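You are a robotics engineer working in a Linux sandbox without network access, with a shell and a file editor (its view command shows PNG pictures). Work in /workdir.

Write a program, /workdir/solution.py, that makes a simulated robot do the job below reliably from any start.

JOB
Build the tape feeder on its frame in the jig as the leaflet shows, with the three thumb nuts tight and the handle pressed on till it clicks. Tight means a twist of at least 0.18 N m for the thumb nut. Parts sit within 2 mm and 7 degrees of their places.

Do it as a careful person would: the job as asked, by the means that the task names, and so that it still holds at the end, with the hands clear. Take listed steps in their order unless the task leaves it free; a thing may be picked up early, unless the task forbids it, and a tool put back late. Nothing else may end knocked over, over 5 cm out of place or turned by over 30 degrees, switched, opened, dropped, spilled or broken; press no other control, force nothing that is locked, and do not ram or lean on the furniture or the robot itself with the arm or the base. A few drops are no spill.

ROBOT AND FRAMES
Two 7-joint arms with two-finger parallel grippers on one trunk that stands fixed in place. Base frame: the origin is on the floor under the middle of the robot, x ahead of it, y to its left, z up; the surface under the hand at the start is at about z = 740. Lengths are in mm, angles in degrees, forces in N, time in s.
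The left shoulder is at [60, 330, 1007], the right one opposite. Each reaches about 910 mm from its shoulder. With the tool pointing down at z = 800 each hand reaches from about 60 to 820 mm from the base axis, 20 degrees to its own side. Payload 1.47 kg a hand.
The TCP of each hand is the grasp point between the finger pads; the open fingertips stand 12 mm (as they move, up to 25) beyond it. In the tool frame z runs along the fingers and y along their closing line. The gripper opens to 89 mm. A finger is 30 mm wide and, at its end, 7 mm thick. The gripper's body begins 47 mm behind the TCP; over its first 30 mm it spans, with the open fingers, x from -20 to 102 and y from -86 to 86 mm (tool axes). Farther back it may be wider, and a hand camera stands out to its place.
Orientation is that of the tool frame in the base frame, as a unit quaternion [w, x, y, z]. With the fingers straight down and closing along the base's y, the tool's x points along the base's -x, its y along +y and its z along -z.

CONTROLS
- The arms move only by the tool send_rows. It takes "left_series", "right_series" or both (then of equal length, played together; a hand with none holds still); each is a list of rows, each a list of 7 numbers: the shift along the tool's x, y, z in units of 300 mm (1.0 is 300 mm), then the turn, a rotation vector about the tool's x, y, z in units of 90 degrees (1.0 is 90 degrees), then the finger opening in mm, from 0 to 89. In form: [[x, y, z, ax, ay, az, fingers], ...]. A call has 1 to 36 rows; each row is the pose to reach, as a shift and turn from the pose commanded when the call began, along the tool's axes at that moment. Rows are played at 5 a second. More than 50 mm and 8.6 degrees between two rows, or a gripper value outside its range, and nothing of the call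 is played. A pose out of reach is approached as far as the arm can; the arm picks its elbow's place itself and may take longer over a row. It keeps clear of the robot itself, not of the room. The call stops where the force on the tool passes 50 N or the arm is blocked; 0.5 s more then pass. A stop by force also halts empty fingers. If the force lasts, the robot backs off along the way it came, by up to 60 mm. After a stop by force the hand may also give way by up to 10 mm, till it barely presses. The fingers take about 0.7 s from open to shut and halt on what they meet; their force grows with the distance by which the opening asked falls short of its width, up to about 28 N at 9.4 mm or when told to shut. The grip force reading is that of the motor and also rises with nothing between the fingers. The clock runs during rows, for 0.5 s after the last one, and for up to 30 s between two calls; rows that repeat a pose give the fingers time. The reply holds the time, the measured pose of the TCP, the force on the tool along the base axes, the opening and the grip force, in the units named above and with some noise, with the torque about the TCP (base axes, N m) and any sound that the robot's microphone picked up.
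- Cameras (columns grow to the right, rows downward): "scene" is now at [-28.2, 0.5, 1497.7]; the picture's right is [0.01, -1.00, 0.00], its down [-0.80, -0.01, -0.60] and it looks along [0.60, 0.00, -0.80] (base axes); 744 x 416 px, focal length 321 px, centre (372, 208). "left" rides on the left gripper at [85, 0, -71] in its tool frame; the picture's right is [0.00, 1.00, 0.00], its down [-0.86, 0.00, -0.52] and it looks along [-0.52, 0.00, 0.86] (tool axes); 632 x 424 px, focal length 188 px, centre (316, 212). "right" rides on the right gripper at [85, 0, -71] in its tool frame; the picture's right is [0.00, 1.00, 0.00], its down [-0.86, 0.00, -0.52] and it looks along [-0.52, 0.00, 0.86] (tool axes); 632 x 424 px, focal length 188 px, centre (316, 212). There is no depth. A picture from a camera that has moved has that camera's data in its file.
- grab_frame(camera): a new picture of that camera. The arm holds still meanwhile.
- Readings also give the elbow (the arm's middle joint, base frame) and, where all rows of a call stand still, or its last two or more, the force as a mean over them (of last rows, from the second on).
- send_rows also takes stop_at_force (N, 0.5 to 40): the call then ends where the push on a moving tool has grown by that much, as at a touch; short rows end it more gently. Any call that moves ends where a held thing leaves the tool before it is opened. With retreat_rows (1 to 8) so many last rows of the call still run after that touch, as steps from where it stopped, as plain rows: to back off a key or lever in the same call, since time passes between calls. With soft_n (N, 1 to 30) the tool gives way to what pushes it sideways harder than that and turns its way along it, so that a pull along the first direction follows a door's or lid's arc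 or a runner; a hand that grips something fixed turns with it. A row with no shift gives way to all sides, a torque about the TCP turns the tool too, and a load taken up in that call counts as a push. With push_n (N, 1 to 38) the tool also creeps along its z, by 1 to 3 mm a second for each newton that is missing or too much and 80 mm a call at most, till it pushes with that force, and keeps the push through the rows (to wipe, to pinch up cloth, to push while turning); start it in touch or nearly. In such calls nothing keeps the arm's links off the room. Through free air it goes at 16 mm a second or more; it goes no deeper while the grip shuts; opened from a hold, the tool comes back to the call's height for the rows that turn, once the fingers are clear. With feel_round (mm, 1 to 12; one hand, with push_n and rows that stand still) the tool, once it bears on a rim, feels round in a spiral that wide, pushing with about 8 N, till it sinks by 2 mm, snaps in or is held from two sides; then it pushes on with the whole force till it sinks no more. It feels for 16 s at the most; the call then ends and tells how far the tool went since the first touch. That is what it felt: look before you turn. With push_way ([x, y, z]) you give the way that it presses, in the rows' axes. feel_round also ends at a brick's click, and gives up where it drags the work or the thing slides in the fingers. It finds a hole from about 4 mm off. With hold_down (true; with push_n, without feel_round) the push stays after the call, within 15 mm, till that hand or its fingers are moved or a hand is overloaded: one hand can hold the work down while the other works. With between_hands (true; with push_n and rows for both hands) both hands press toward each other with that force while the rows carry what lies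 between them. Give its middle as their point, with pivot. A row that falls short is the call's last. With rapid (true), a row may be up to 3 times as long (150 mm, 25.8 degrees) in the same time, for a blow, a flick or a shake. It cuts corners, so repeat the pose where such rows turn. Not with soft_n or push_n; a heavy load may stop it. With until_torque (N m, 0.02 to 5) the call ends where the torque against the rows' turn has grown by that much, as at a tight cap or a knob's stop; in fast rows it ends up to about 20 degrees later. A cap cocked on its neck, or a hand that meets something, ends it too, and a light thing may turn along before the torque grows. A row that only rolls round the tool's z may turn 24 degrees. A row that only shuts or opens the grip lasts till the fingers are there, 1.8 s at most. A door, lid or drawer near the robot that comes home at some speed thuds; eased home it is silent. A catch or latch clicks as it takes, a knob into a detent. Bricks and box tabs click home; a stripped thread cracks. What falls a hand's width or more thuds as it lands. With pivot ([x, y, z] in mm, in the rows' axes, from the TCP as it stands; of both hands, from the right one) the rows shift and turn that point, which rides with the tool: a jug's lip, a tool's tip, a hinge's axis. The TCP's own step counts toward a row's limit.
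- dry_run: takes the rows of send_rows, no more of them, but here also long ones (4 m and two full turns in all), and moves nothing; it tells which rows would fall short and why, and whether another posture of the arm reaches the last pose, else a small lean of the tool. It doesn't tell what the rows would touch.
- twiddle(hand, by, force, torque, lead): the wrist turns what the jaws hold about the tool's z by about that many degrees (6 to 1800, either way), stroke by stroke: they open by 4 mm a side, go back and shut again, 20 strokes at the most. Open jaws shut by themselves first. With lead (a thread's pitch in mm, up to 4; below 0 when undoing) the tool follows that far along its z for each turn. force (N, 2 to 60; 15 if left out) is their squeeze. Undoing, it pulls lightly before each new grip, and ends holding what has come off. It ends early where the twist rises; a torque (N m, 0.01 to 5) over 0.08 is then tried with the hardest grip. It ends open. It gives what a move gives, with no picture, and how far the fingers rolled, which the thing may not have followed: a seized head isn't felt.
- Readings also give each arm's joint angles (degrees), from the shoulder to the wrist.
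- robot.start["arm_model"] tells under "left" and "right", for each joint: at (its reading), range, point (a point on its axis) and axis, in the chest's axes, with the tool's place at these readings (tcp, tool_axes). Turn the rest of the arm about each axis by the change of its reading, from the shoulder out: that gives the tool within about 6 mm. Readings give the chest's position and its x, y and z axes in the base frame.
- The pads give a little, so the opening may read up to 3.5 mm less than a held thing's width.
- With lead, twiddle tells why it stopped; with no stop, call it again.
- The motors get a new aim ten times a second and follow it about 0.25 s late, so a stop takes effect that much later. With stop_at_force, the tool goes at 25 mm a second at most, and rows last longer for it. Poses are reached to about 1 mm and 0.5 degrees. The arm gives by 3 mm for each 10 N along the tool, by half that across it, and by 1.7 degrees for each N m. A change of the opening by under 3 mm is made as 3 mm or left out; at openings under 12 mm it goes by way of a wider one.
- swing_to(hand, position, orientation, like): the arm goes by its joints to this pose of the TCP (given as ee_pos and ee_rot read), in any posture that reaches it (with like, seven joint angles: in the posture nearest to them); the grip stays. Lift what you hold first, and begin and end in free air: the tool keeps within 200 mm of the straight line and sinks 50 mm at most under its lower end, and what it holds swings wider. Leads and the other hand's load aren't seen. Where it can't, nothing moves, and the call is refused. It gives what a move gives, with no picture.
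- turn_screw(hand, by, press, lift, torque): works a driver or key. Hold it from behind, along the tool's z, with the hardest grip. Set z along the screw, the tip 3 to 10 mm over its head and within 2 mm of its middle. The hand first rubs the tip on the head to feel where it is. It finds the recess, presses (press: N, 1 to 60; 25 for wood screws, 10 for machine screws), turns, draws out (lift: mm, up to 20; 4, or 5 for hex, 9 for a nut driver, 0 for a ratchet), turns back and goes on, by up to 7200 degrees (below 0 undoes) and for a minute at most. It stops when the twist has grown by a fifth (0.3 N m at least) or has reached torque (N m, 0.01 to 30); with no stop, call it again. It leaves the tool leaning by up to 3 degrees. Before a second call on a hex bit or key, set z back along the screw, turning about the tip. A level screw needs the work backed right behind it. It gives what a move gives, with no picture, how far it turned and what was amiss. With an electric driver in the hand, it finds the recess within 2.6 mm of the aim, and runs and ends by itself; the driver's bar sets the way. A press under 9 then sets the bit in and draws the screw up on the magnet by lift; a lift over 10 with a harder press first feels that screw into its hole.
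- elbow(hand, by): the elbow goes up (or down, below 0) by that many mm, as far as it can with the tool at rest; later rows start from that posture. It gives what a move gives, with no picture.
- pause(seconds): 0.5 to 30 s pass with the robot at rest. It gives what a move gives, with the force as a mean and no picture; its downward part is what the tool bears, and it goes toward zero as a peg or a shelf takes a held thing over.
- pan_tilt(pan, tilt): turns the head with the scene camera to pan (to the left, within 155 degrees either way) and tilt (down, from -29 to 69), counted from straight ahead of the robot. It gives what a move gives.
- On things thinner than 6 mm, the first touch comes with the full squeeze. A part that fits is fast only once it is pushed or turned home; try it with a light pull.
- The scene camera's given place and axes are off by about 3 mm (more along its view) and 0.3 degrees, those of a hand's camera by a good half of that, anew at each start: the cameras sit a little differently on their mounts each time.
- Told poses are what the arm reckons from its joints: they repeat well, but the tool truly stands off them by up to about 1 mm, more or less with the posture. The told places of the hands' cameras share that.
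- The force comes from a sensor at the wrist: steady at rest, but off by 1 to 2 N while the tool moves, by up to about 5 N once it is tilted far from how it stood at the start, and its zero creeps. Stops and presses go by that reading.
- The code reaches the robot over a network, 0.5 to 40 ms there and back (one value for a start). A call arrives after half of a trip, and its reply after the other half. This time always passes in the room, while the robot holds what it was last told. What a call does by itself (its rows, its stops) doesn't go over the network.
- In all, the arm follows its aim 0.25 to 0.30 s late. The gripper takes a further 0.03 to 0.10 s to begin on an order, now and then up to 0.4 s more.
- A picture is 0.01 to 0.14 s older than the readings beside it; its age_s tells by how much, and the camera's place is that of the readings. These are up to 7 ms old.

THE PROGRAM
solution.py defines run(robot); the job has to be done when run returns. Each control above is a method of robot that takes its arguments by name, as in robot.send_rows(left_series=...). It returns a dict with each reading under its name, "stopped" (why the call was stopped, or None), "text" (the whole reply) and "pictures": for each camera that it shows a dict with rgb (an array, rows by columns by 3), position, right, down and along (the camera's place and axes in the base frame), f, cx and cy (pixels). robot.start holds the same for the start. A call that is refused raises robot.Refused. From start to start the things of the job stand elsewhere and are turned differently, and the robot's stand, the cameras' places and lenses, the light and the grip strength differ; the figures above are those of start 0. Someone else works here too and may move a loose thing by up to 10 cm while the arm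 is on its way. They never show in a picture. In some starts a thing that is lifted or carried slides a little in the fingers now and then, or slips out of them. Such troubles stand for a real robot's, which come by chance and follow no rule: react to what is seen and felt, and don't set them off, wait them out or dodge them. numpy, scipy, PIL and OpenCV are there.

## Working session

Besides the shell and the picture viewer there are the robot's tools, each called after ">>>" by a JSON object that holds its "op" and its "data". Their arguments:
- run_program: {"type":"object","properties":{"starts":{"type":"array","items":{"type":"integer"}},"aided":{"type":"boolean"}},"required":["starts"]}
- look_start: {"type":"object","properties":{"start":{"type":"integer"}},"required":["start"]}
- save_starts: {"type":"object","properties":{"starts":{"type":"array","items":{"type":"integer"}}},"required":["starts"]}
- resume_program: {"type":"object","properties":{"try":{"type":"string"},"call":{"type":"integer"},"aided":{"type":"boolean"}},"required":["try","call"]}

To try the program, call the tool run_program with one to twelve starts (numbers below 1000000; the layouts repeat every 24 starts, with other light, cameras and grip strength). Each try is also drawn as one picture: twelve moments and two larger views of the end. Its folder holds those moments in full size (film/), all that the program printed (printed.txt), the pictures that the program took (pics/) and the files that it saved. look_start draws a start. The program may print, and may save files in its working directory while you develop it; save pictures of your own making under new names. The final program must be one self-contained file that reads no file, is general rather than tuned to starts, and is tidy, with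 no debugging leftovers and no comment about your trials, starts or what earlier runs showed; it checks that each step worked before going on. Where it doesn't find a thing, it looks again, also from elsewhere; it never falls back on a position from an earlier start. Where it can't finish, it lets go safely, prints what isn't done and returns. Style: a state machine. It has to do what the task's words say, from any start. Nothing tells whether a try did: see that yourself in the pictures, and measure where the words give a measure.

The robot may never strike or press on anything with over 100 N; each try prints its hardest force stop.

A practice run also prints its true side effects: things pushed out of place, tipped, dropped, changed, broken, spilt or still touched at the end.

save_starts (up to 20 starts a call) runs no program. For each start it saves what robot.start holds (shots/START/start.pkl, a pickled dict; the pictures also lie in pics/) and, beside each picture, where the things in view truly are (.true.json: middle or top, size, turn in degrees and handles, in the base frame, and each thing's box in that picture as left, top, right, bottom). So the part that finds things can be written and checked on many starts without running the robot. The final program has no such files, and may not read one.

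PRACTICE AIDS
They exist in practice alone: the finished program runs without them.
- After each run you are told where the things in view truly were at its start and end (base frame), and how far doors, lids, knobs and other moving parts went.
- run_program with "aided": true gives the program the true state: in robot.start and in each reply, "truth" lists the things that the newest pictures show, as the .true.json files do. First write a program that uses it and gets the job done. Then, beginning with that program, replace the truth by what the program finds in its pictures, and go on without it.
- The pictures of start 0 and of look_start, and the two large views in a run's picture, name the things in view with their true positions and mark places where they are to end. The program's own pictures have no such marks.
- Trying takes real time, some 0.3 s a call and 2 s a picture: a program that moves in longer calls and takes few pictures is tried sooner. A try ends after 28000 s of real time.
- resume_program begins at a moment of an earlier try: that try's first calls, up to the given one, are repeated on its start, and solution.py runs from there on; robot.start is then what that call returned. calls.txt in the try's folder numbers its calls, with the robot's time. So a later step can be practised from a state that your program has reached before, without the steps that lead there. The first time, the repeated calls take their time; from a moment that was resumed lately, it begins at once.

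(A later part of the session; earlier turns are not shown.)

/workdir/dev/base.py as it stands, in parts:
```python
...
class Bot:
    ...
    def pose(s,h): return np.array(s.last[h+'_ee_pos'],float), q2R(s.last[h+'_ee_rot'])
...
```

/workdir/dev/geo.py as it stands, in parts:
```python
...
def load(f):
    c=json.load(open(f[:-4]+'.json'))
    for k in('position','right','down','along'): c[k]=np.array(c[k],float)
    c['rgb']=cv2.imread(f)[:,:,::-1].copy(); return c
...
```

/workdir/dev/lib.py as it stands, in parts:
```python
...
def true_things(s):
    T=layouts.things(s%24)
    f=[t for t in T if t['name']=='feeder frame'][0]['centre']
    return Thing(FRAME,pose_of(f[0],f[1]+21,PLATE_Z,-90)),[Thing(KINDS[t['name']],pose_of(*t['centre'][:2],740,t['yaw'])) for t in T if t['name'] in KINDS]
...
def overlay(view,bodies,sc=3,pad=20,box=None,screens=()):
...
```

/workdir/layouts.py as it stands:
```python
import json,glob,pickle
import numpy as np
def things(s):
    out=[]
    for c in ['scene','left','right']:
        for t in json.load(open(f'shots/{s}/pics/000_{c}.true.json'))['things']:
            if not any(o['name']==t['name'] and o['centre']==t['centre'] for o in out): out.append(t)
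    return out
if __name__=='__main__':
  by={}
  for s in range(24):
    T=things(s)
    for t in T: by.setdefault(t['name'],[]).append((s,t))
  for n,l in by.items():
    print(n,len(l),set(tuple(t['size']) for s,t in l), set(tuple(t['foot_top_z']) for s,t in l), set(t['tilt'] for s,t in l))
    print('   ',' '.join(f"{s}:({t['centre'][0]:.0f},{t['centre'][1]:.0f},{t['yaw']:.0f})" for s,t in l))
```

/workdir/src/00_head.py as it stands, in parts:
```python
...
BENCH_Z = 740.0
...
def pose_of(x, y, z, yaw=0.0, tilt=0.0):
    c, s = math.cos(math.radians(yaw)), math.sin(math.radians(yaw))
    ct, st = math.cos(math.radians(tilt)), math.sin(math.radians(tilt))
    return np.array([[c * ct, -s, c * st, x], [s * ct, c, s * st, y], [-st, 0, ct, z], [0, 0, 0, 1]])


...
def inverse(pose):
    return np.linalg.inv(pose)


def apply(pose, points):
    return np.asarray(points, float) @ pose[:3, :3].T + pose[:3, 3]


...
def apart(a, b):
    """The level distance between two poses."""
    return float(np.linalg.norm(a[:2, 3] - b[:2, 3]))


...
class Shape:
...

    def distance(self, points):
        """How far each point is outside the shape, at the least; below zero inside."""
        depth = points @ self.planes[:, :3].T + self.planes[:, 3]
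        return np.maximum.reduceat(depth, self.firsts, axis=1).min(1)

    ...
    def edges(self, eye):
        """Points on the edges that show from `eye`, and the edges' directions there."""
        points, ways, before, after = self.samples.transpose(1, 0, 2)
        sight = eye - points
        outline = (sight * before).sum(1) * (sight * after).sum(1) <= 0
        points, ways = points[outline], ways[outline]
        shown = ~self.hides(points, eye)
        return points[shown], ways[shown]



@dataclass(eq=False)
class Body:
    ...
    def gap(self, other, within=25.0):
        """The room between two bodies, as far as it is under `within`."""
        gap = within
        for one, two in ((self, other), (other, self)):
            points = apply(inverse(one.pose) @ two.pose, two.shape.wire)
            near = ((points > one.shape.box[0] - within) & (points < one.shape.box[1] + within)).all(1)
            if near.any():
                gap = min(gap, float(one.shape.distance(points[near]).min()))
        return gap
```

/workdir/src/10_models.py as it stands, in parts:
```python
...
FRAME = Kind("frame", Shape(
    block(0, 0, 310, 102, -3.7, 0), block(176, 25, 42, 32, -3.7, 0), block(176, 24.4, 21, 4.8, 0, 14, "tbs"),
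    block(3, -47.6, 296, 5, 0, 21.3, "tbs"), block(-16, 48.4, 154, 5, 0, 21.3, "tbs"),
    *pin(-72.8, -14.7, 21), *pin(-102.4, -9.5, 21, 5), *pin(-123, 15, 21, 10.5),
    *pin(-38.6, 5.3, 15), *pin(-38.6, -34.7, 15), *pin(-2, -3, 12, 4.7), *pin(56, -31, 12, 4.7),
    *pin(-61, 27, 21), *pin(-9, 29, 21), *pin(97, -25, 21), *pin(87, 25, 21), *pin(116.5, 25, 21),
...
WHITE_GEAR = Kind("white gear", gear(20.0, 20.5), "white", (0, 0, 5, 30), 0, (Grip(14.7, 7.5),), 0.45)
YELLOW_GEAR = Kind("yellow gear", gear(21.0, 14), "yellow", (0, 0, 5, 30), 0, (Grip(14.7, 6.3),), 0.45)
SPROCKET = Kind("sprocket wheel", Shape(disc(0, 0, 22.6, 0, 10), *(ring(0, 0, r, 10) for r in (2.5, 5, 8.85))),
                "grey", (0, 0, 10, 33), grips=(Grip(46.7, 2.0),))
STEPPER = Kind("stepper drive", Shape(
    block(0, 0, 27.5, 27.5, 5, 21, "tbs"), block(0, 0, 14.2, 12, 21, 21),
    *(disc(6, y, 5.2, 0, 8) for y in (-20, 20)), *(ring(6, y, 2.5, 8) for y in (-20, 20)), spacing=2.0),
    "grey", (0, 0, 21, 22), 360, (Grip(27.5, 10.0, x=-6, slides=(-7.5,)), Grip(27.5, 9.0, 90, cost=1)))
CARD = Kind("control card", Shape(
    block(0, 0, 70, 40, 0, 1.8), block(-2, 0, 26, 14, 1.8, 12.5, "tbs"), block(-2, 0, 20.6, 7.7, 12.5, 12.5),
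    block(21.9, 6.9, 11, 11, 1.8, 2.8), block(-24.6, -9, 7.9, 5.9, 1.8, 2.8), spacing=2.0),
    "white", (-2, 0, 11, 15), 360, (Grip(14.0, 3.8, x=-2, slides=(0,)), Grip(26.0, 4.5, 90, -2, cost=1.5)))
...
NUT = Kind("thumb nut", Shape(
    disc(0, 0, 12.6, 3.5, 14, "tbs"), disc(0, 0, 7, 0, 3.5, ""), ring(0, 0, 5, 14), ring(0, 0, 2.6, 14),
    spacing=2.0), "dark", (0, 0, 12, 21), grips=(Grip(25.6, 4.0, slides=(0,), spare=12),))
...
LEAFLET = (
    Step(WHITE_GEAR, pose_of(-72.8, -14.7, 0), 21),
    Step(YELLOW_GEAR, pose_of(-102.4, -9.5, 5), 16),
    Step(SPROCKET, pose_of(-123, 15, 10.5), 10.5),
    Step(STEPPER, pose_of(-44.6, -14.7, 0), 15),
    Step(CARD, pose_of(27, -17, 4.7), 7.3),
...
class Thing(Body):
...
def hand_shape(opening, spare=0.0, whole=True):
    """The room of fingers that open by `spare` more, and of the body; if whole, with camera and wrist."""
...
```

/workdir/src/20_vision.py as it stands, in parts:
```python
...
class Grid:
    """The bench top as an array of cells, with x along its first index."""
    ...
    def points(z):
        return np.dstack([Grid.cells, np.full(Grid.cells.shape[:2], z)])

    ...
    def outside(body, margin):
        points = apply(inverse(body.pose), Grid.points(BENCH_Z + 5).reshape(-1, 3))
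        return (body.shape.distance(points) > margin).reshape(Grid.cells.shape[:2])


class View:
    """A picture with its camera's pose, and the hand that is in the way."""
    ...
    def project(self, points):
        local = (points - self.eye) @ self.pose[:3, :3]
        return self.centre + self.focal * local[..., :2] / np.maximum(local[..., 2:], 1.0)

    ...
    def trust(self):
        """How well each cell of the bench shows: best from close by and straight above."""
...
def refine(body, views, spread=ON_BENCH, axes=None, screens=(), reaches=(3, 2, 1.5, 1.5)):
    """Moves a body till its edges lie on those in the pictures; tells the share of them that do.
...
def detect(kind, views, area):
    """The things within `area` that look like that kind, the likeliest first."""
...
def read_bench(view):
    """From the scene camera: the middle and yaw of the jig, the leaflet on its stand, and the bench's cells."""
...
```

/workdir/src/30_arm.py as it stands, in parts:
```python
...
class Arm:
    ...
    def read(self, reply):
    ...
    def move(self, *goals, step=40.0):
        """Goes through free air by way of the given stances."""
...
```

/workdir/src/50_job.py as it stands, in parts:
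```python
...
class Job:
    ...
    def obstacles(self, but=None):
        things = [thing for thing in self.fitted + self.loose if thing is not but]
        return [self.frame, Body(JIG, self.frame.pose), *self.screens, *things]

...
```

```bash
cd /workdir && for s in 55 57 59 62; do echo ==== $s; grep -B9 -A1 'left the tool' runs/017_start$s/trace.txt | grep -v -e pic -e SETBACK | cut -c1-175; done; echo; grep -B12 -A3 'did not get through: $' runs/017_start59/trace.txt | cut -c1-200 | head -20;  grep -B6 -A5 'did not get through: $' runs/017_start62/trace.txt | cut -c1-200 | head -16
```

```text
==== 55
GRASP thumb nut
  289 t427 4 r  p[645.6 -239.6 797.3] F[-0.2 0.5 -0.2] T[-0.09 -0.02 0.02] w34.5/0.1 j7 20.0  
  290 t429 8 r {'stop_at_force': 8} p[646.9 -239.3 768.8] F[0.4 0.4 0.3] T[-0.07 0.06 0.01] w34.5/0.1 j7 19.8  
  292 t430 3 r  p[647.0 -239.2 769.0] F[0.4 0.5 0.6] T[-0.07 0.05 0.01] w26.1/27.6 j7 19.8  
  held [0.20 0.01 -29.00 0.17 -0.17 -165.06] score 0.88 moved [0.35 -0.07 -0.00 -0.00 -0.00 -0.07]
CARRY thumb nut
  294 t432 3 r  p[645.8 -239.3 781.4] F[-0.2 0.5 -0.2] T[-0.09 -0.04 0.00] w26.1/28.2 j7 19.9  
  295 t433 15 r  p[639.1 -209.3 829.1] F[-0.1 0.3 0.2] T[-0.04 0.00 0.01] w0.0/21.1 j7 23.6 stopped in row 4 (right hand): the held thing left the tool; the commanded pose is 
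RECOVER thumb nut
==== 57
GRASP white gear
  49 t89 4 l  p[694.2 263.8 800.4] F[-0.1 -0.1 -0.1] T[0.02 -0.01 0.01] w23.8/0.0 j7 -17.7  
  50 t91 8 l {'stop_at_force': 8} p[694.0 264.0 772.8] F[-0.1 -0.2 0.3] T[0.01 0.01 0.01] w23.8/0.1 j7 -18.1  
  52 t92 3 l  p[694.0 264.0 772.9] F[0.0 -0.2 0.6] T[0.00 0.02 0.01] w14.8/27.9 j7 -18.1  
  held [-0.70 -0.22 -32.90 -0.17 0.00 -164.29] score 0.60 moved [0.43 -0.09 0.00 0.00 -0.00 0.62]
CARRY white gear
  54 t93 3 l  p[694.1 263.9 784.7] F[-0.2 0.0 -0.4] T[0.00 -0.03 0.00] w14.8/27.9 j7 -17.9  
  55 t96 11 l  p[559.7 141.3 832.7] F[-0.3 -0.3 0.0] T[0.04 -0.03 0.01] w0.0/22.9 j7 -1.2 stopped in row 11 (left hand): the held thing left the tool; the commanded pose is no
RECOVER white gear
==== 59
GRASP side cover
  261 t366 4 l  p[782.6 11.5 796.0] F[-0.7 0.0 -0.5] T[0.01 -0.12 0.01] w68.8/0.0 j7 8.3  
  262 t368 8 l {'stop_at_force': 8} p[783.3 11.2 769.1] F[-0.7 -0.1 -0.2] T[0.01 -0.11 0.01] w68.8/0.0 j7 8.6  
  264 t369 3 l  p[783.3 11.4 769.1] F[-0.7 -0.3 -0.1] T[0.03 -0.11 0.02] w60.0/27.7 j7 8.6  
  held [12.14 -0.55 -26.56 -15.59 -15.70 89.03] score 0.63 moved [-0.22 0.02 -0.01 0.00 0.00 -0.01]
CARRY side cover
  266 t370 3 l  p[783.3 12.1 780.9] F[-0.4 0.1 -1.6] T[-0.01 -0.07 -0.01] w60.0/28.0 j7 8.5  
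  267 t371 10 l  p[768.6 14.3 828.7] F[-0.7 0.7 -0.6] T[-0.05 -0.12 -0.02] w0.0/22.6 j7 6.3 stopped in row 4 (left hand): the held thing left the tool; the commanded pose is n
RECOVER side cover
==== 62
GRASP stepper drive
  148 t224 4 l  p[804.2 422.1 806.1] F[-0.1 0.0 0.2] T[0.01 -0.01 -0.02] w36.9/0.0 j7 80.1  
  149 t226 8 l {'stop_at_force': 8} p[804.5 422.7 778.5] F[0.0 0.2 0.2] T[-0.01 -0.01 -0.02] w36.4/0.1 j7 80.9  
  151 t228 3 l  p[804.5 422.6 778.2] F[0.0 0.1 0.4] T[-0.04 0.00 -0.02] w28.1/27.4 j7 81.1  
  held [9.49 0.07 -37.22 31.54 0.15 -176.24] score 0.73 moved [-0.47 -0.21 -0.00 0.00 0.00 0.96]
CARRY stepper drive
  153 t229 3 l  p[804.5 422.5 791.2] F[0.0 -0.1 -0.5] T[0.03 0.01 -0.02] w28.1/27.7 j7 80.7  
  154 t232 14 l  p[658.9 325.9 838.7] F[-0.1 0.1 0.0] T[-0.01 -0.02 -0.03] w0.0/22.8 j7 107.1 stopped in row 12 (left hand): the held thing left the tool; the commanded pose i
RECOVER stepper drive

  371 pic 122 right
  plan right cost 0.7 w25.6 [607.6 -270.9 769.1 181.2 -0.0] [658.1 29.7 805.5 179.8 -0.0] part [607.6 -270.9] 1.2 score 0.98
GRASP thumb nut
  372 t521 4 r  p[607.1 -270.7 797.3] F[0.1 -0.6 0.0] T[0.11 0.03 -0.01] w34.4/0.2 j7 46.7  
  373 t523 8 r {'stop_at_force': 8} p[607.1 -270.4 769.4] F[0.1 -0.3 0.2] T[0.05 0.03 0.00] w34.4/0.1 j7 47.1  
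  374 pic 123 right
  375 t524 3 r  p[607.1 -270.3 769.5] F[0.1 -0.4 0.3] T[0.09 0.03 -0.01] w26.0/27.8 j7 47.1  
  376 pic 124 right
  held [-0.49 0.37 -29.50 0.18 -0.00 179.54] score 0.93 moved [-0.06 0.24 -0.00 -0.00 -0.00 -0.24]
CARRY thumb nut
  377 t525 3 r  p[607.2 -270.5 781.5] F[0.0 -0.6 -0.1] T[0.11 0.01 0.00] w26.0/27.9 j7 47.0  
  378 t528 12 r  p[654.2 0.2 829.2] F[-0.1 -0.8 0.2] T[0.12 -0.01 0.00] w26.0/28.5 j7 55.6  {'right hand out of reach, approached as far as the arm can': 'row 11 (row 11: joint 1 at its end (1 is at t
  !! SETBACK the right arm did not get through: 
RECOVER thumb nut
LEAVE thumb nut
  379 t530 3 r  p[654.2 0.6 829.3] F[0.0 -0.6 0.0] T[0.10 0.02 0.01] w31.9/0.1 j7 55.6  
  seat [1.04 -0.45 1.58 0.01 0.03 0.42]
  checked [-0.34 0.32 -1.55 0.23 -0.10 0.03] score 0.82
PLAN thumb nut
  plan left cost 0.5 w25.6 [565.2 -157.5 769.1 163.6 -0.0] [544.2 260.2 805.5 164.9 -0.0] part [565.2 -157.5] -1.4 score 0.94
INSPECT thumb nut
  345 t497 11 l  p[569.1 -65.4 838.7] F[-0.4 0.0 0.0] T[0.00 -0.06 0.01] w88.8/0.1 j7 28.9  {'left hand out of reach, approached as far as the arm can': 'row 7 (row 7: joint 1 at its end (1 is at the 
  !! SETBACK the left arm did not get through: 
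RECOVER thumb nut
  346 t498 3 l  p[569.0 -65.5 838.7] F[-0.6 -0.1 0.4] T[0.02 -0.09 0.00] w38.0/0.1 j7 28.8  
  347 t499 2 l  p[569.3 -63.9 847.0] F[-0.5 0.3 0.4] T[-0.03 -0.07 0.00] w38.0/0.0 j7 28.5  {'left hand out of reach, approached as far as the arm can': 'row 1 (row 1: joint 1 at its end (1 is at the 
  !! SETBACK the left arm did not get through: 
RECOVER thumb nut
  348 t500 3 l  p[569.1 -64.0 846.8] F[-0.6 0.2 0.2] T[-0.02 -0.09 -0.01] w38.0/0.0 j7 28.5  
  349 t501 2 l  p[570.0 -63.4 859.9] F[-0.3 -0.1 0.4] T[0.00 -0.05 0.00] w38.0/0.1 j7 28.6  {'left hand out of reach, approached as far as the arm can': 'row 1 (row 1: joint 1 at its end (1 is at the 
  !! SETBACK the left arm did not get through: 
RECOVER thumb nut
```

```bash
cd /workdir && ls -la runs/017_start49 | head -12; tail -n 5 runs/017_start49/printed.txt; tail -n 3 runs/017_start49/calls.txt; grep -h "out of reach" runs/017_start5[69]/trace.txt runs/017_start62/trace.txt | cut -c100-520 | head -4; free -m; du -sh runs; df -h . | tail -1
```

```text
total 1564
drwxr-xr-x  4 agent agent    4096 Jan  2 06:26 .
drwxr-xr-x 29 agent agent    4096 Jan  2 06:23 ..
-rw-r--r--  1 agent agent    2230 Jan  1  1970 calls.txt
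drwxr-xr-x  2 agent agent    4096 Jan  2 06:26 film
-rw-r--r--  1 agent agent 1499833 Jan  1  1970 film.png
drwxr-xr-x  2 agent agent    4096 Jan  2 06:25 pics
-rw-r--r--  1 agent agent      59 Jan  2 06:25 printed.txt
-rw-r--r--  1 agent agent   60339 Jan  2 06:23 solution.py
-rw-r--r--  1 agent agent   10373 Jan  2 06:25 trace.txt
white gear fitted
yellow gear fitted
sprocket wheel fitted
105 167.7 s grab_frame
106 171.2 s send_rows
107 171.2 s grab_frame
t hand out of reach, approached as far as the arm can': 'row 10 (row 10: joint 5, 7 at its end (1 is at the shoulder); short by 25.0 mm and 2.0 degrees)'}
 hand out of reach, approached as far as the arm can': 'row 11 (row 11: joint 1 at its end (1 is at the shoulder); short by 30.0 mm and 0.0 degrees)'}
hand out of reach, approached as far as the arm can': 'row 7 (row 7: joint 1 at its end (1 is at the shoulder); short by 10.0 mm and 2.0 degrees)'}
hand out of reach, approached as far as the arm can': 'row 1 (row 1: joint 1 at its end (1 is at the shoulder); short by 17.0 mm and 0.0 degrees)'}
               total        used        free      shared  buff/cache   available
Mem:            3984         304        3475          13         427        3680
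Swap:              0           0           0
1.3G	runs
/dev/vda        252G  2.7G   79G   4% /
```

```bash
cd /workdir && cat src/00_head.py src/10_models.py src/20_vision.py src/30_arm.py > solution.py && cat >> solution.py <<'E'

def run(robot):
    out=open('trace.txt','w')
    for side in ('left','right'):
        arm=Arm(robot,side)
        H=(340,560,950,180,0); F=(560,150,860,165,0)
        print(side,np.round(arm.joints),file=out)
        tour=[H,(365,420,920,180,0),(710,400,890,180,25),(365,140,920,180,0),H,F,H,F,H,F,(565,-157,860,165,0),(385,288,860,170,0),F,(320,200,860,90,0),F,H,(565,-157,860,165,0),
              (900,220,860,165,45),(585,140,860,195,45),(585,140,860,195,0),H,F,(330,330,860,270,0),F,(627,581,860,200,0),F,H]
        for g in tour:
            g=np.array(g,float)*[1,arm.sign,1,1,1]
            if side=='right': g[3]=360-g[3]
            try: arm.move(g); e=''
            except Setback as x: e='SHORT'
            r=robot.pause(seconds=0.5)
            print(g.astype(int),np.round(arm.joints).astype(int),np.round(r[side+'_elbow']).astype(int),e,file=out,flush=True)
E
```

```text
(no output)
```

>>> {"op": "run_program", "data": {"starts": [62]}}

```text
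start 62: the program ran to its end; ended at 234 s after 110 calls; force stops 0; side effects: none; picture: runs/018_start62/film.png
truly, at the start (base frame, mm): white gear middle [478.0, 48.0, 751.0], turned 60.0 degrees; yellow gear middle [647.0, 457.0, 747.0], turned -78.0 degrees; sprocket wheel middle [385.0, 288.0, 745.0], turned -33.0 degrees; stepper drive middle [806.0, 426.0, 751.0], turned 58.0 degrees; feeder control card middle [627.0, 581.0, 746.0], turned -64.0 degrees; guide roller middle [631.0, 337.0, 750.0], turned -20.0 degrees; guide roller middle [781.0, 300.0, 750.0], turned -108.0 degrees; peel wheel middle [442.0, -224.0, 749.0], turned 9.0 degrees; pinch wheel middle [745.0, -137.0, 749.0], turned -29.0 degrees; latch lever middle [459.0, -63.0, 749.0], turned -93.0 degrees; feeder side cover middle [710.0, 116.0, 748.0], turned -93.0 degrees; thumb nut middle [636.0, -210.0, 747.0], turned 157.0 degrees; thumb nut middle [591.0, -290.0, 747.0], turned -61.0 degrees; thumb nut middle [565.0, -158.0, 747.0], turned -7.0 degrees; feeder handle middle [913.0, -221.0, 753.0], turned -41.0 degrees; feeder frame middle [576.0, 98.0, 766.0], turned -90.0 degrees
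truly, at the end (base frame, mm): white gear middle [478.0, 48.0, 751.0], turned 60.0 degrees; yellow gear middle [647.0, 457.0, 747.0], turned -78.0 degrees; sprocket wheel middle [385.0, 288.0, 745.0], turned -33.0 degrees; stepper drive middle [806.0, 426.0, 751.0], turned 58.0 degrees; feeder control card middle [627.0, 581.0, 746.0], turned -64.0 degrees; guide roller middle [631.0, 337.0, 750.0], turned -20.0 degrees; guide roller middle [781.0, 300.0, 750.0], turned -108.0 degrees; peel wheel middle [442.0, -224.0, 749.0], turned 9.0 degrees; pinch wheel middle [745.0, -137.0, 749.0], turned -29.0 degrees; latch lever middle [459.0, -63.0, 749.0], turned -93.0 degrees; feeder side cover middle [710.0, 116.0, 748.0], turned -93.0 degrees; thumb nut middle [636.0, -210.0, 747.0], turned 157.0 degrees; thumb nut middle [591.0, -290.0, 747.0], turned -61.0 degrees; thumb nut middle [565.0, -158.0, 747.0], turned -7.0 degrees; feeder handle middle [913.0, -221.0, 753.0], turned -41.0 degrees
```

```bash
cd /workdir && sed 's/  */ /g' runs/018_start62/trace.txt; python - <<'E'
import pickle,numpy as np
for s in range(0,24,3):
    d=pickle.load(open(f'shots/{s}/start.pkl','rb'))
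    print(s,np.round(d['left_joint angles']),np.round(d['right_joint angles']),np.round(d['chest position']))
E
```

```text
left [ 83. -47. -44. 121. -31. 96. -134.]
[340 560 950 180 0] [ 20 -34 -52 138 -28 67 -15] [ -54 415 1268] 
[365 420 920 180 0] [ 26 -35 -39 150 -24 61 4] [ -47 418 1271] 
[710 400 890 180 25] [ 26 31 -37 104 40 30 -34] [ 241 275 1237] 
[365 140 920 180 0] [ 68 -22 -34 143 -15 56 44] [ 61 407 1295] 
[340 560 950 180 0] [ 37 -51 -62 136 -44 79 -2] [ -81 496 1210] 
[560 150 860 165 0] [ 146 -35 -118 110 -37 58 29] [ 241 397 1233] 
[340 560 950 180 0] [ 36 -50 -61 136 -43 77 -2] [ -80 488 1216] 
[560 150 860 165 0] [ 147 -34 -119 110 -35 58 28] [ 239 392 1236] 
[340 560 950 180 0] [ 35 -48 -61 136 -42 76 -4] [ -76 483 1223] 
[560 150 860 165 0] [ 147 -33 -120 110 -35 57 28] [ 238 390 1238] 
[ 565 -157 860 165 0] [176 -76 -92 74 -76 92 55] [ 347 300 1078] SHORT
[385 288 860 170 0] [ 92 -84 -72 147 -71 94 51] [ 122 617 1056] 
[560 150 860 165 0] [137 -76 -85 105 -76 91 47] [ 302 487 1080] 
[320 200 860 90 0] [106 -89 -69 154 -70 98 -8] [ 189 597 1033] 
[560 150 860 165 0] [136 -76 -85 105 -75 91 48] [ 301 487 1083] 
[340 560 950 180 0] [ 60 -89 -58 132 -67 112 18] [ -45 607 1038] 
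[ 565 -157 860 165 0] [ 49 58 -12 46 11 76 25] [ 250 128 1117] 
[900 220 860 165 45] [ 7 64 0 56 19 16 -24] [ 344 293 1089] 
[585 140 860 195 45] [ 96 44 -64 133 46 0 18] [ 85 105 1200] 
[585 140 860 195 0] [ 68 39 -59 102 38 61 10] [ 177 157 1219] 
[340 560 950 180 0] [ 102 24 -145 139 16 62 -53] [ 72 243 1292] 
[560 150 860 165 0] [ 70 31 -56 110 31 56 -16] [ 161 181 1244] 
[330 330 860 270 0] [ 127 50 -125 162 46 63 54] [ -30 140 1218] 
[560 150 860 165 0] [ 67 29 -53 110 28 55 -14] [ 164 190 1248] 
[627 581 860 200 0] [ 14 48 -53 84 40 68 -26] [ 302 315 1180] 
[560 150 860 165 0] [ 68 30 -54 110 29 55 -15] [ 164 188 1247] 
[340 560 950 180 0] [ 33 -45 -60 136 -40 75 -5] [ -73 472 1232] 
right [-53. -16. 15. 116. 4. 80. 141.]
[ 340 -560 950 180 0] [-27 -20 -11 140 -4 60 -36] [ 10 -315 1300] 
[ 365 -420 920 180 0] [-20 -27 4 150 2 56 -18] [ -19 -297 1292] 
[ 710 -400 890 180 25] [-13 26 7 106 0 24 -8] [ 230 -363 1249] 
[ 365 -140 920 180 0] [ 8 -20 23 144 9 55 25] [ 5 -317 1299] 
[ 340 -560 950 180 0] [-15 -21 -23 140 -9 61 -31] [ -5 -334 1298] 
[ 560 -150 860 195 0] [ 13 19 8 112 -3 50 7] [ 198 -291 1268] 
[ 340 -560 950 180 0] [-16 -21 -22 139 -9 61 -32] [ -3 -332 1298] 
[ 560 -150 860 195 0] [ 12 19 8 111 -3 50 7] [ 200 -292 1267] 
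[ 340 -560 950 180 0] [-17 -21 -21 140 -9 60 -32] [ -4 -331 1298] 
[ 560 -150 860 195 0] [ 12 19 9 111 -4 50 8] [ 200 -293 1267] 
[565 157 860 195 0] [ 39 58 11 47 -10 76 32] [ 268 -148 1118] 
[ 385 -288 860 190 0] [ 8 -18 -1 155 0 43 -2] [ 19 -337 1302] 
[ 560 -150 860 195 0] [ 15 19 5 112 -2 50 6] [ 197 -288 1268] 
[ 320 -200 860 270 0] [ 20 -27 7 162 4 45 -67] [ -22 -354 1292] 
[ 560 -150 860 195 0] [ 14 19 6 111 -3 50 6] [ 199 -290 1267] 
[ 340 -560 950 180 0] [-15 -22 -23 140 -9 61 -32] [ -6 -333 1297] 
[565 157 860 195 0] [ 37 58 16 48 -14 76 34] [ 271 -152 1118] 
[ 900 -220 860 195 45] [ -3 65 18 56 -16 16 -3] [ 348 -330 1084] 
[ 585 -140 860 165 45] [ 93 39 -67 136 6 -2 51] [ 96 -126 1221] 
[ 585 -140 860 165 0] [ 51 28 -36 104 20 55 22] [ 194 -213 1245] 
[ 340 -560 950 180 0] [ 25 -38 -56 138 -33 69 -12] [ -62 -435 1257] 
[ 560 -150 860 195 0] [ 57 24 -41 111 20 53 -9] [ 174 -219 1258] 
[ 330 -330 860 90 0] [ 36 -39 -38 164 -30 52 113] [ -44 -444 1261] 
[ 560 -150 860 195 0] [ 60 25 -44 110 22 53 -10] [ 172 -211 1256] 
[ 627 -581 860 160 0] [ 10 46 -49 84 36 67 -24] [ 298 -326 1186] 
[ 560 -150 860 195 0] [ 61 26 -45 111 22 53 -10] [ 171 -209 1255] 
[ 340 -560 950 180 0] [ 29 -41 -58 137 -36 71 -8] [ -69 -452 1246] 
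0 [  34.  -30.  -16.  124.   -8.   85. -159.] [  40.   -7.  -10.  113.   -2.   75. -150.] [   0.   -0. 1007.]
3 [-49. -15.   9. 115.   2.  80. 139.] [  80.  -31.  -48.  124.  -23.   79. -139.] [  -0.    0. 1007.]
6 [  60.  -21.  -32.  120.  -11.   78. -148.] [  32.   -6.   -2.  116.   -0.   70. -150.] [   0.    0. 1007.]
9 [  84.  -39.  -47.  119.  -27.   90. -136.] [  27.   -2.    5.  110.    0.   72. -148.] [  -0.   -0. 1007.]
12 [-39. -16. -17. 121.  -5.  75. 126.] [  28.   -0.    6.  112.    0.   68. -147.] [  -0.   -0. 1007.]
15 [  55.  -25.  -35.  115.  -14.   86. -156.] [  45.  -15.   -7.  117.   -2.   78. -142.] [   0.   -0. 1007.]
18 [  81.  -45.  -47.  126.  -31.   88. -135.] [  38.  -11.    2.  112.    0.   79. -141.] [  -0.    0. 1007.]
21 [  40.  -12.  -13.  114.   -3.   78. -152.] [ 105.  -37.  -74.  116.  -36.   79. -136.] [   0.   -0. 1007.]
```

```bash
cd /workdir && grep -A14 'left the tool' runs/017_start57/trace.txt | cut -c1-150 | grep -e pic -e CHECK; for s in 55 59 62; do grep -A60 'left the tool' runs/017_start$s/trace.txt | grep -e 'plan ' -e found | head -3 | cut -c1-260; done; python - <<'E'
import pickle,cv2,numpy as np
L=pickle.load(open('/workdir/runs/017_start57/log.pkl','rb'))
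i=[k for k,e in enumerate(L) if e[0]=='check'][0]
ims=[L[i][4]['rgb'],L[i+5][4]['rgb']]
print(i,[ (e[0],e[1]) for e in L[i:i+8]])
a=cv2.resize(ims[0][20:320,120:520],None,fx=2,fy=2,interpolation=cv2.INTER_CUBIC)
b=cv2.resize(ims[1][20:320,120:520],None,fx=2,fy=2,interpolation=cv2.INTER_CUBIC)
cv2.imwrite('/workdir/v1.png',np.hstack([a,b])[...,::-1])
E
```

```text
CHECK white gear
  60 pic 22 left
  62 pic 23 left
  plan right cost 5.5 w25.6 [854.0 -234.6 773.2 202.6 33.0] [686.5 -31.4 773.2 202.6 33.0] part [857.5 -233.2] -7.4 score 0.98
  plan right cost 5.5 w25.6 [855.2 -235.3 773.2 210.0 33.0] [686.7 -31.9 773.2 210.0 33.0] part [858.5 -233.4] -0.0 score 0.98
  plan right cost 0.4 w25.6 [690.0 -30.0 769.1 165.0 -0.0] [544.6 159.5 805.5 164.8 -0.0] part [690.0 -30.0] -0.0 score 0.97
  found [('side ', 782, 9, 0.7), ('handl', 753, -389, 1.0), ('thumb', 826, -198, 0.99), ('thumb', 563, -216, 0.99), ('thumb', 608, -270, 0.97)]
  plan left cost 5.9 w60.0 [784.5 8.9 769.6 174.2 20.0] [629.1 68.8 803.0 179.8 20.0] part [781.7 9.1] -95.8 score 0.70
  plan left cost 6.6 w60.0 [780.9 8.9 770.5 174.2 33.0] [624.9 68.8 803.9 179.8 33.0] part [782.2 8.7] -95.8 score 0.75
  found [('side ', 710, 117, 0.56), ('latch', 460, -63, 0.93), ('peel ', 442, -225, 0.98), ('handl', 913, -222, 1.0), ('pinch', 745, -137, 1.0), ('guide', 632, 338, 0.96), ('guide', 782, 301, 0.91), ('stepp', 663, 386, 0.8), ('contr', 626, 582, 0.8), ('thumb',
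  plan left cost 3.3 w27.5 [656.1 374.2 775.0 240.4 0.0] [561.3 177.3 786.7 89.9 -0.0] part [662.8 386.0] 60.4 score 0.80
  plan left cost 3.3 w27.5 [655.8 373.8 775.0 240.5 -0.0] [561.3 177.3 786.7 89.9 -0.0] part [662.4 385.6] 60.5 score 0.88
22 [('check', 'left'), ('survey', 'left'), ('survey', 'left'), ('survey', 'left'), ('survey', 'left'), ('survey', 'left'), ('survey', 'left'), ('survey', 'left')]
```

View /workdir/v1.png

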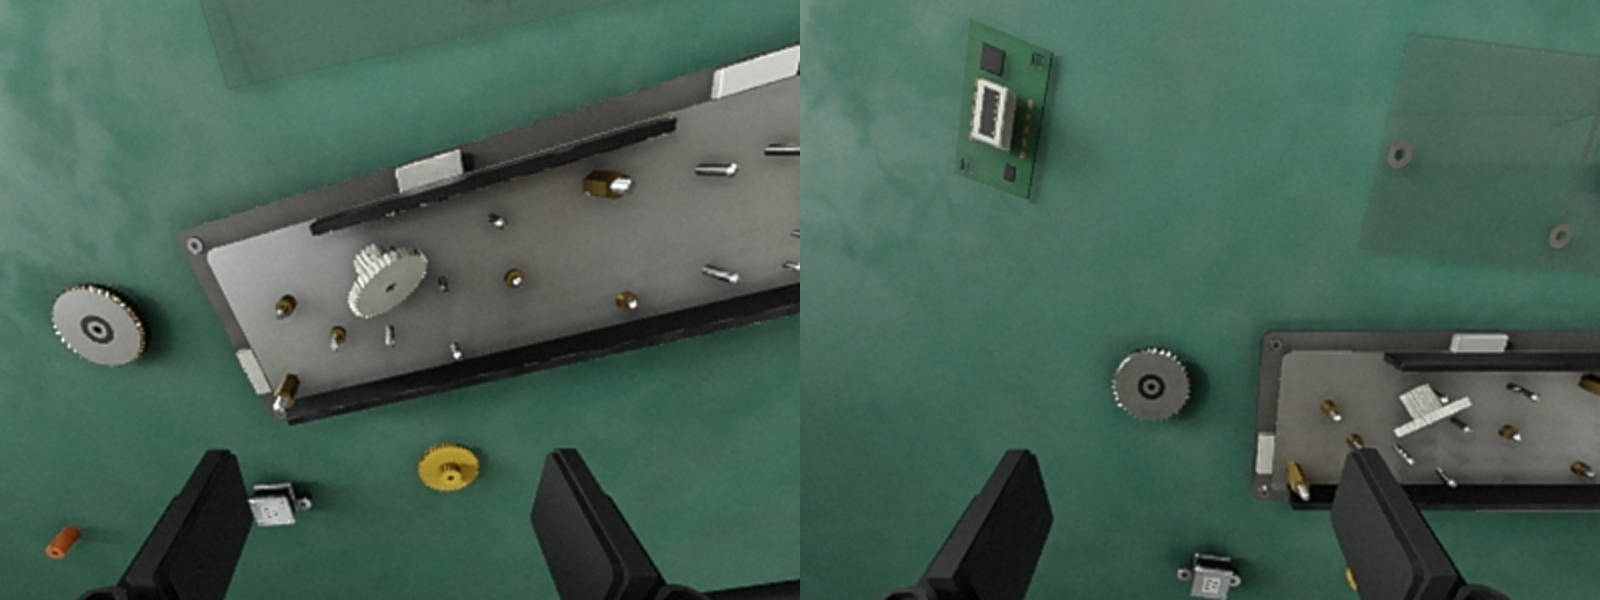

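```bash
cd /workdir && cat dev/lib.py; grep -B3 -A8 'INSPECT white' runs/017_start55/trace.txt | cut -c1-170 | head -24; grep found runs/017_start62/trace.txt | head -2 | cut -c1-420; cat > dev/t8.py <<'E'
from lib import *
import pickle
L=pickle.load(open('/workdir/runs/017_start56/log.pkl','rb'))
e=L[-1]; fr=e[5]['frame']; print(e[0])
hand=Body(hand_shape(46.7,0),pose_of(585.2,140.0,793.9,195,45))
obs=[Thing(FRAME,fr)]+[Thing(s.kind,fr@s.seat) for s in LEAFLET[:2]]
print([round(hand.gap(o),1) for o in obs])
v=View(e[4],e[5]['mount'])
im=cv2.resize(e[4]['rgb'][130:330,190:440],None,fx=4,fy=4,interpolation=cv2.INTER_CUBIC)
h=Body(hand_shape(46.7,0,False),e[2])
for p in v.project(apply(h.pose,h.shape.wire)): cv2.circle(im,tuple(((p+.5-[190,130])*4).astype(int).tolist()),1,(255,0,0),-1)
cv2.imwrite('/workdir/v1.png',im[...,::-1])
E
cd dev && python t8.py
```

```text
import sys,os,glob,pickle,time
os.chdir('/workdir'); sys.path.insert(0,'/workdir'); sys.path.insert(0,'/workdir/dev')
for _f in sorted(glob.glob('/workdir/src/[0-8]*.py')): exec(compile(open(_f).read(),_f,'exec'))
import layouts, geo
np.set_printoptions(precision=2,suppress=True,linewidth=200)
KINDS={'white gear':WHITE_GEAR,'yellow gear':YELLOW_GEAR,'sprocket wheel':SPROCKET,'stepper drive':STEPPER,'guide roller':ROLLER,'peel wheel':PEEL_WHEEL,'pinch wheel':PINCH_WHEEL,'thumb nut':NUT,'feeder handle':HANDLE,'latch lever':LEVER,'feeder control card':CARD,'feeder side cover':COVER}
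def true_things(s):
    T=layouts.things(s%24)
    f=[t for t in T if t['name']=='feeder frame'][0]['centre']
    return Thing(FRAME,pose_of(f[0],f[1]+21,PLATE_Z,-90)),[Thing(KINDS[t['name']],pose_of(*t['centre'][:2],740,t['yaw'])) for t in T if t['name'] in KINDS]
def views_of(run,tag=None,mount=None):
    L=pickle.load(open(f'runs/{run}/log.pkl','rb'))
    return [View(l[4],(mount or {}).get(l[1],np.eye(4)),None if l[2] is None else Body(hand_shape(round(l[3]),0,False),l[2])) for l in L if tag in (None,l[0])]
def overlay(view,bodies,sc=3,pad=20,box=None,screens=()):
    px=[view.outline(b,screens)[1] for b in bodies]; allp=np.concatenate(px)
    if box is None:
        box=np.r_[np.maximum(allp.min(0)-pad,0),allp.max(0)+pad].astype(int) if len(allp) else np.array([0,0,632,340])
    box=np.array(box)
    im=cv2.resize(view.rgb[box[1]:box[3],box[0]:box[2]].astype(np.uint8),None,fx=sc,fy=sc,interpolation=cv2.INTER_CUBIC)
    for p,c in zip(px,[(255,0,255),(0,255,255),(255,255,0)]*9):
        for u,v in (p-box[:2]+.5)*sc-.5: cv2.circle(im,(int(u*16),int(v*16)),14,c,-1,cv2.LINE_AA,4)
    return im
  found [('side ', 723, 14, 0.66), ('latch', 498, -401, 0.94), ('peel ', 767, -338, 0.96), ('handl', 606, -369, 0.99), ('pinch', 447, -59, 0.97), ('guide', 498, 427, 0.97
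PLAN white gear
  plan left cost 0.1 w14.7 [581.0 283.6 772.7 173.5 0.0] [561.7 91.3 784.4 164.8 -0.0] part [581.0 283.6] -6.5 score 0.54
INSPECT white gear
  47 t85 8 l  p[581.3 283.8 834.5] F[0.6 -0.5 -0.3] T[0.07 0.10 0.00] w88.8/0.0 j7 -19.1  
  48 pic 19 left
  plan left cost 0.0 w14.7 [585.0 279.0 772.7 166.4 -0.0] [561.7 91.3 784.4 164.8 -0.0] part [585.0 279.0] 1.4 score 0.49
GRASP white gear
  49 t89 4 l  p[585.0 278.7 800.1] F[0.7 -0.2 -0.2] T[0.03 0.11 0.01] w24.0/0.1 j7 -27.4  
  50 t91 8 l {'stop_at_force': 8} p[585.3 279.2 775.2] F[-0.2 0.1 4.3] T[0.00 0.19 0.00] w24.0/0.2 j7 -29.0  
  51 pic 20 left
  52 t93 3 l  p[585.2 279.6 774.2] F[-0.1 -0.1 3.8] T[0.04 0.13 0.02] w0.0/21.9 j7 -29.1  
--
  54 t96 5 l  p[584.4 279.0 797.2] F[0.5 -0.5 -0.6] T[0.08 0.08 0.01] w20.7/0.0 j7 -27.0  
PLAN white gear
  plan left cost 0.0 w14.7 [585.0 279.0 772.7 166.4 -0.0] [561.7 91.3 784.4 164.8 -0.0] part [585.0 279.0] 1.4 score 0.49
INSPECT white gear
  55 t98 4 l  p[584.6 279.4 834.4] F[0.7 0.1 -0.5] T[-0.01 0.11 0.01] w88.8/0.1 j7 -25.1  
  56 pic 21 left
  57 t102 4 l  p[584.8 279.0 932.3] F[1.1 -0.3 -0.4] T[0.05 0.16 0.00] w88.8/0.0 j7 -18.8  
  58 pic 22 left
PLAN white gear
  plan left cost 0.0 w14.7 [450.4 313.3 772.7 169.4 -0.0] [561.7 91.3 784.4 164.8 -0.0] part [450.4 313.3] 4.4 score 0.64
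INSPECT white gear
  found [('side ', 710, 116, 0.61), ('latch', 460, -62, 0.88), ('peel ', 443, -225, 1.0), ('handl', 913, -221, 0.99), ('pinch', 744, -137, 0.98), ('guide', 782, 300, 0.97), ('guide', 631, 337, 0.95), ('yello', 648, 458, 0.48), ('stepp', 806, 427, 0.71), ('sproc', 385, 288, 0.71), ('white', 479, 48, 0.51), ('thumb', 592, -289, 0.98), ('thumb', 636, -210, 0.97), ('thumb', 565, -157, 0.95)]
  found [('side ', 710, 117, 0.56), ('latch', 460, -63, 0.93), ('peel ', 442, -225, 0.98), ('handl', 913, -222, 1.0), ('pinch', 745, -137, 1.0), ('guide', 632, 338, 0.96), ('guide', 782, 301, 0.91), ('stepp', 663, 386, 0.8), ('contr', 626, 582, 0.8), ('thumb', 591, -290, 1.0), ('thumb', 565, -157, 0.94), ('thumb', 635, -210, 0.93)]
mount
[9.5, 18.5, 9.1]
```

View /workdir/v1.png

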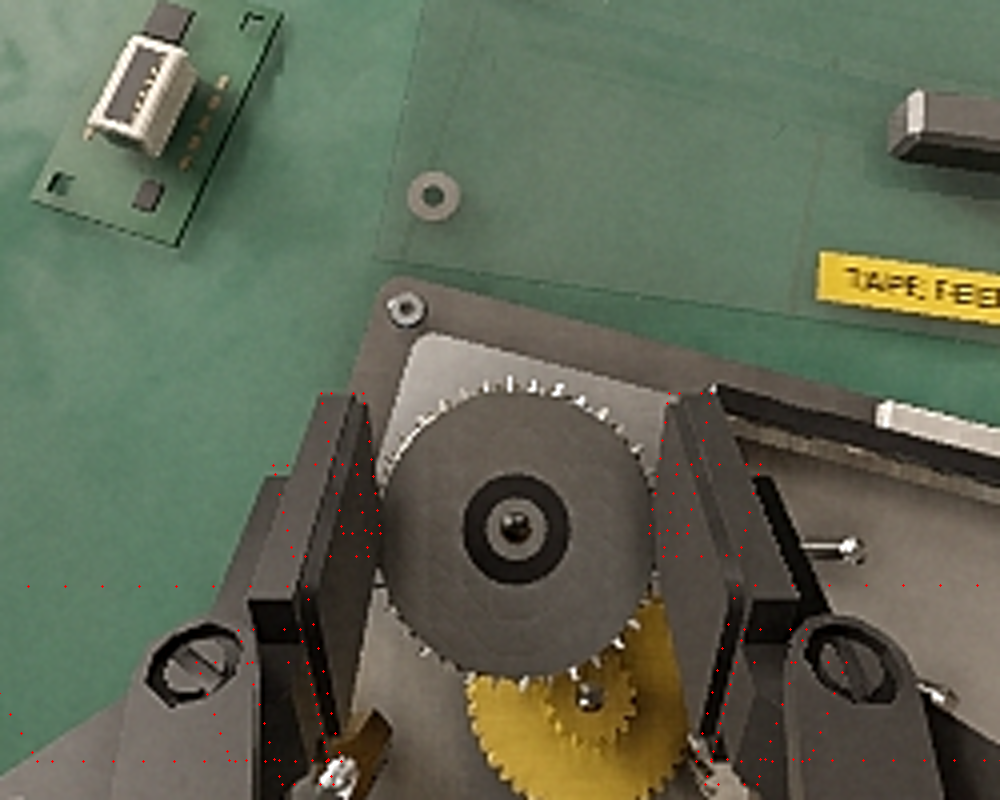

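```bash
cd /workdir && python - <<'E'
p='src/20_vision.py'; s=open(p).read()
s=s.replace("""        points = apply(inverse(body.pose), Grid.points(BENCH_Z + 5).reshape(-1, 3))
        return (body.shape.distance(points) > margin).reshape(Grid.cells.shape[:2])
""","""        points = apply(inverse(body.pose), Grid.points(BENCH_Z + 5))
        near = body.shape.encloses(points, margin)
        near[near] = body.shape.distance(points[near]) <= margin
        return ~near
""")
open(p,'w').write(s)
p='src/00_head.py'; s=open(p).read()
s=s.replace("""    def distance(self, points):""","""    def encloses(self, points, margin):
        return ((points > self.box[0] - margin) & (points < self.box[1] + margin)).all(-1)

    def distance(self, points):""")
s=s.replace("""            near = ((points > one.shape.box[0] - within) & (points < one.shape.box[1] + within)).all(1)
""","""            near = one.shape.encloses(points, within)
""")
s=s.replace("""        return points[shown], ways[shown]



""","""        return points[shown], ways[shown]


""")
open(p,'w').write(s)
E
cat > dev/t9.py <<'E'
from lib import *
class R: pass
def job_of(run):
    L=pickle.load(open(f'runs/{run}/log.pkl','rb'))
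    j=Job.__new__(Job); j.todo=list(LEAFLET); j.loose=[]; j.fitted=[]; j.part=None
    sc=[l for l in L if l[1]=='scene'][-1]
    _,j.leaflet,j.bench=read_bench(View(sc[4]))
    i=[k for k,l in enumerate(L) if l[0]=='survey'][0]
    S=list(itertools.takewhile(lambda l:l[0]=='survey',L[i:]))[:12]
    j.frame=Thing(FRAME,S[0][5]['frame'])
    views=[View(l[4],l[5]['mount'],Body(hand_shape(round(l[3]),0,False),l[2]),j.screens) for l in S]
    return j,views,L
if __name__=='__main__':
  for run in sys.argv[1:]:
    s=int(run.split('start')[1]); j,views,L=job_of(run); _,T=true_things(s)
    area=j.bench.copy()
    for b in j.obstacles(): area&=Grid.outside(b,2)
    print(run)
    for kind in (WHITE_GEAR,YELLOW_GEAR,SPROCKET,STEPPER,CARD,NUT):
        least=kind.least; kind.least=0.3
        out=[]
        for t in detect(kind,views,area):
            n=min(T,key=lambda o:apart(o.pose,t.pose)); d=apart(n.pose,t.pose)
            out.append(f"{t.score:.2f}"+(f"*({d:.1f})" if n.kind is kind and d<8 else f"[{n.kind.name[:5]}]" if d<25 else '[-]'))
        kind.least=least
        print('  ',kind.name[:6],' '.join(out[:6]))
E
cd dev && python t9.py 017_start55 017_start62 017_start57 017_start56 017_start59
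```

```text
017_start55
   white  0.68[contr] 0.54[sproc] 0.43[stepp] 0.40*(1.1)
   yellow 0.51*(2.1) 0.31[-] 0.30[-]
   sprock 0.64*(1.0) 0.49[white] 0.44[contr] 0.43[stepp] 0.37[thumb] 0.34[thumb]
   steppe 0.72*(0.9) 0.55[contr] 0.47[stepp] 0.40[sproc] 0.37[sproc] 0.36[thumb]
   contro 0.94*(0.4) 0.93*(0.4) 0.36[-] 0.36[stepp] 0.31[sproc] 0.30[sproc]
   thumb  0.99*(0.2) 0.96*(0.9) 0.96*(0.8) 0.51[contr] 0.50[-] 0.37[stepp]
017_start62
   white  0.45*(3.0) 0.44[contr] 0.43[stepp]
   yellow 0.59*(1.8)
   sprock 0.73*(1.1) 0.54[stepp] 0.42[white] 0.40[contr] 0.35[thumb] 0.33[-]
   steppe 0.84*(0.3) 0.44[-] 0.44[-] 0.42[-] 0.40[contr] 0.37[white]
   contro 0.82*(0.9) 0.81*(0.7) 0.40[white] 0.40[stepp] 0.38[stepp] 0.31[white]
   thumb  0.99*(0.7) 0.95*(1.2) 0.94*(1.0) 0.49[contr] 0.42[-] 0.38[-]
017_start57
   white  0.83*(0.7) 0.65[contr] 0.53[sproc] 0.47[stepp] 0.34[white]
   yellow 0.58*(0.9) 0.42[-] 0.37[yello] 0.32[-] 0.31[yello]
   sprock 0.88*(0.2) 0.72[white] 0.51[contr] 0.42[stepp] 0.33[sproc] 0.31[thumb]
   steppe 0.85*(1.5) 0.61[contr] 0.53[white] 0.50[sproc] 0.40[-] 0.40[-]
   contro 0.99*(0.9) 0.99*(0.9) 0.41[stepp] 0.40[white] 0.40[white] 0.39[white]
   thumb  0.98*(1.0) 0.94*(0.8) 0.93*(2.2) 0.70[contr] 0.41[stepp] 0.32[sproc]
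017_start56
   white  0.71*(1.5) 0.67[stepp] 0.62[sproc] 0.61[contr] 0.36[-] 0.35[-]
   yellow 0.83*(0.7) 0.37[-] 0.36[yello] 0.36[-] 0.35[-] 0.35[yello]
   sprock 0.91*(0.7) 0.65[stepp] 0.63[white] 0.56[contr] 0.40[thumb] 0.36[side ]
   steppe 0.94*(1.5) 0.64[white] 0.58[contr] 0.56[sproc] 0.52[white] 0.48[side ]
   contro 0.97*(0.3) 0.58[stepp] 0.57[stepp] 0.46[white] 0.45[white] 0.43[white]
   thumb  0.98*(1.0) 0.93*(1.2) 0.91*(1.0) 0.77[stepp] 0.71[contr] 0.69[stepp]
017_start59
   white  0.66[stepp] 0.56[contr] 0.51*(1.1)
   yellow 0.86*(0.8) 0.40[-] 0.38[-] 0.32[-]
   sprock 0.85*(0.2) 0.63[white] 0.59[stepp] 0.51[contr] 0.41[thumb] 0.39[thumb]
   steppe 0.93*(0.1) 0.51[contr] 0.50[white] 0.48[-] 0.48[-] 0.45[sproc]
   contro 0.98*(0.7) 0.49[stepp] 0.48[-] 0.41[-] 0.41[white] 0.40[white]
   thumb  0.98*(0.9) 0.96*(0.5) 0.92*(0.2) 0.72[contr] 0.58[stepp] 0.40[sproc]
```

```bash
cd /workdir && cat > dev/t10.py <<'E'
from t9 import *
rows=[]
for run in ('017_start55','017_start62','017_start59','017_start57'):
    s=int(run.split('start')[1]); j,views,L=job_of(run); _,T=true_things(s); row=[]
    for kind in (WHITE_GEAR,YELLOW_GEAR):
        t=[t for t in T if t.kind is kind]
        if not t: row+= [np.zeros((360,360,3),np.uint8)]*2; continue
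        t=t[0]; cell=np.unravel_index(np.linalg.norm(Grid.cells-t.pose[:2,3],axis=2).argmin(),Grid.cells.shape[:2])
        v=max(views,key=lambda v:v.trust[cell]); sc=refine(t,[v]); c=v.project(apply(t.pose,[0,0,6])).astype(int)
        box=np.r_[c-30,c+30]
        row+=[overlay(v,[t],6,box=box),cv2.resize(v.rgb[box[1]:box[3],box[0]:box[2]].astype(np.uint8),None,fx=6,fy=6,interpolation=cv2.INTER_NEAREST)]
        print(run,kind.name,round(sc,2))
    rows.append(np.hstack([cv2.resize(r,(360,360)) for r in row]))
cv2.imwrite('v1.png',np.vstack(rows[:3])[...,::-1])
E
cd dev && python t10.py
```

```text
017_start55 white gear 0.47
017_start55 yellow gear 0.5
017_start62 white gear 0.44
017_start62 yellow gear 0.49
017_start59 white gear 0.66
017_start59 yellow gear 0.87Traceback (most recent call last):
  File "/workdir/dev/t10.py", line 11, in <module>
    row+=[overlay(v,[t],6,box=box),cv2.resize(v.rgb[box[1]:box[3],box[0]:box[2]].astype(np.uint8),None,fx=6,fy=6,interpolation=cv2.INTER_NEAREST)]
          ~~~~~~~^^^^^^^^^^^^^^^^^
  File "/workdir/dev/lib.py", line 19, in overlay
    im=cv2.resize(view.rgb[box[1]:box[3],box[0]:box[2]].astype(np.uint8),None,fx=sc,fy=sc,interpolation=cv2.INTER_CUBIC)
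cv2.error: OpenCV(4.12.0) /io/opencv/modules/imgproc/src/resize.cpp:4208: error: (-215:Assertion failed) !ssize.empty() in function 'resize'
```

```bash
cd /workdir/dev && sed -i "s/,'017_start57'):/):/" t10.py && python t10.py >/dev/null && echo ok
```

```text
ok
```

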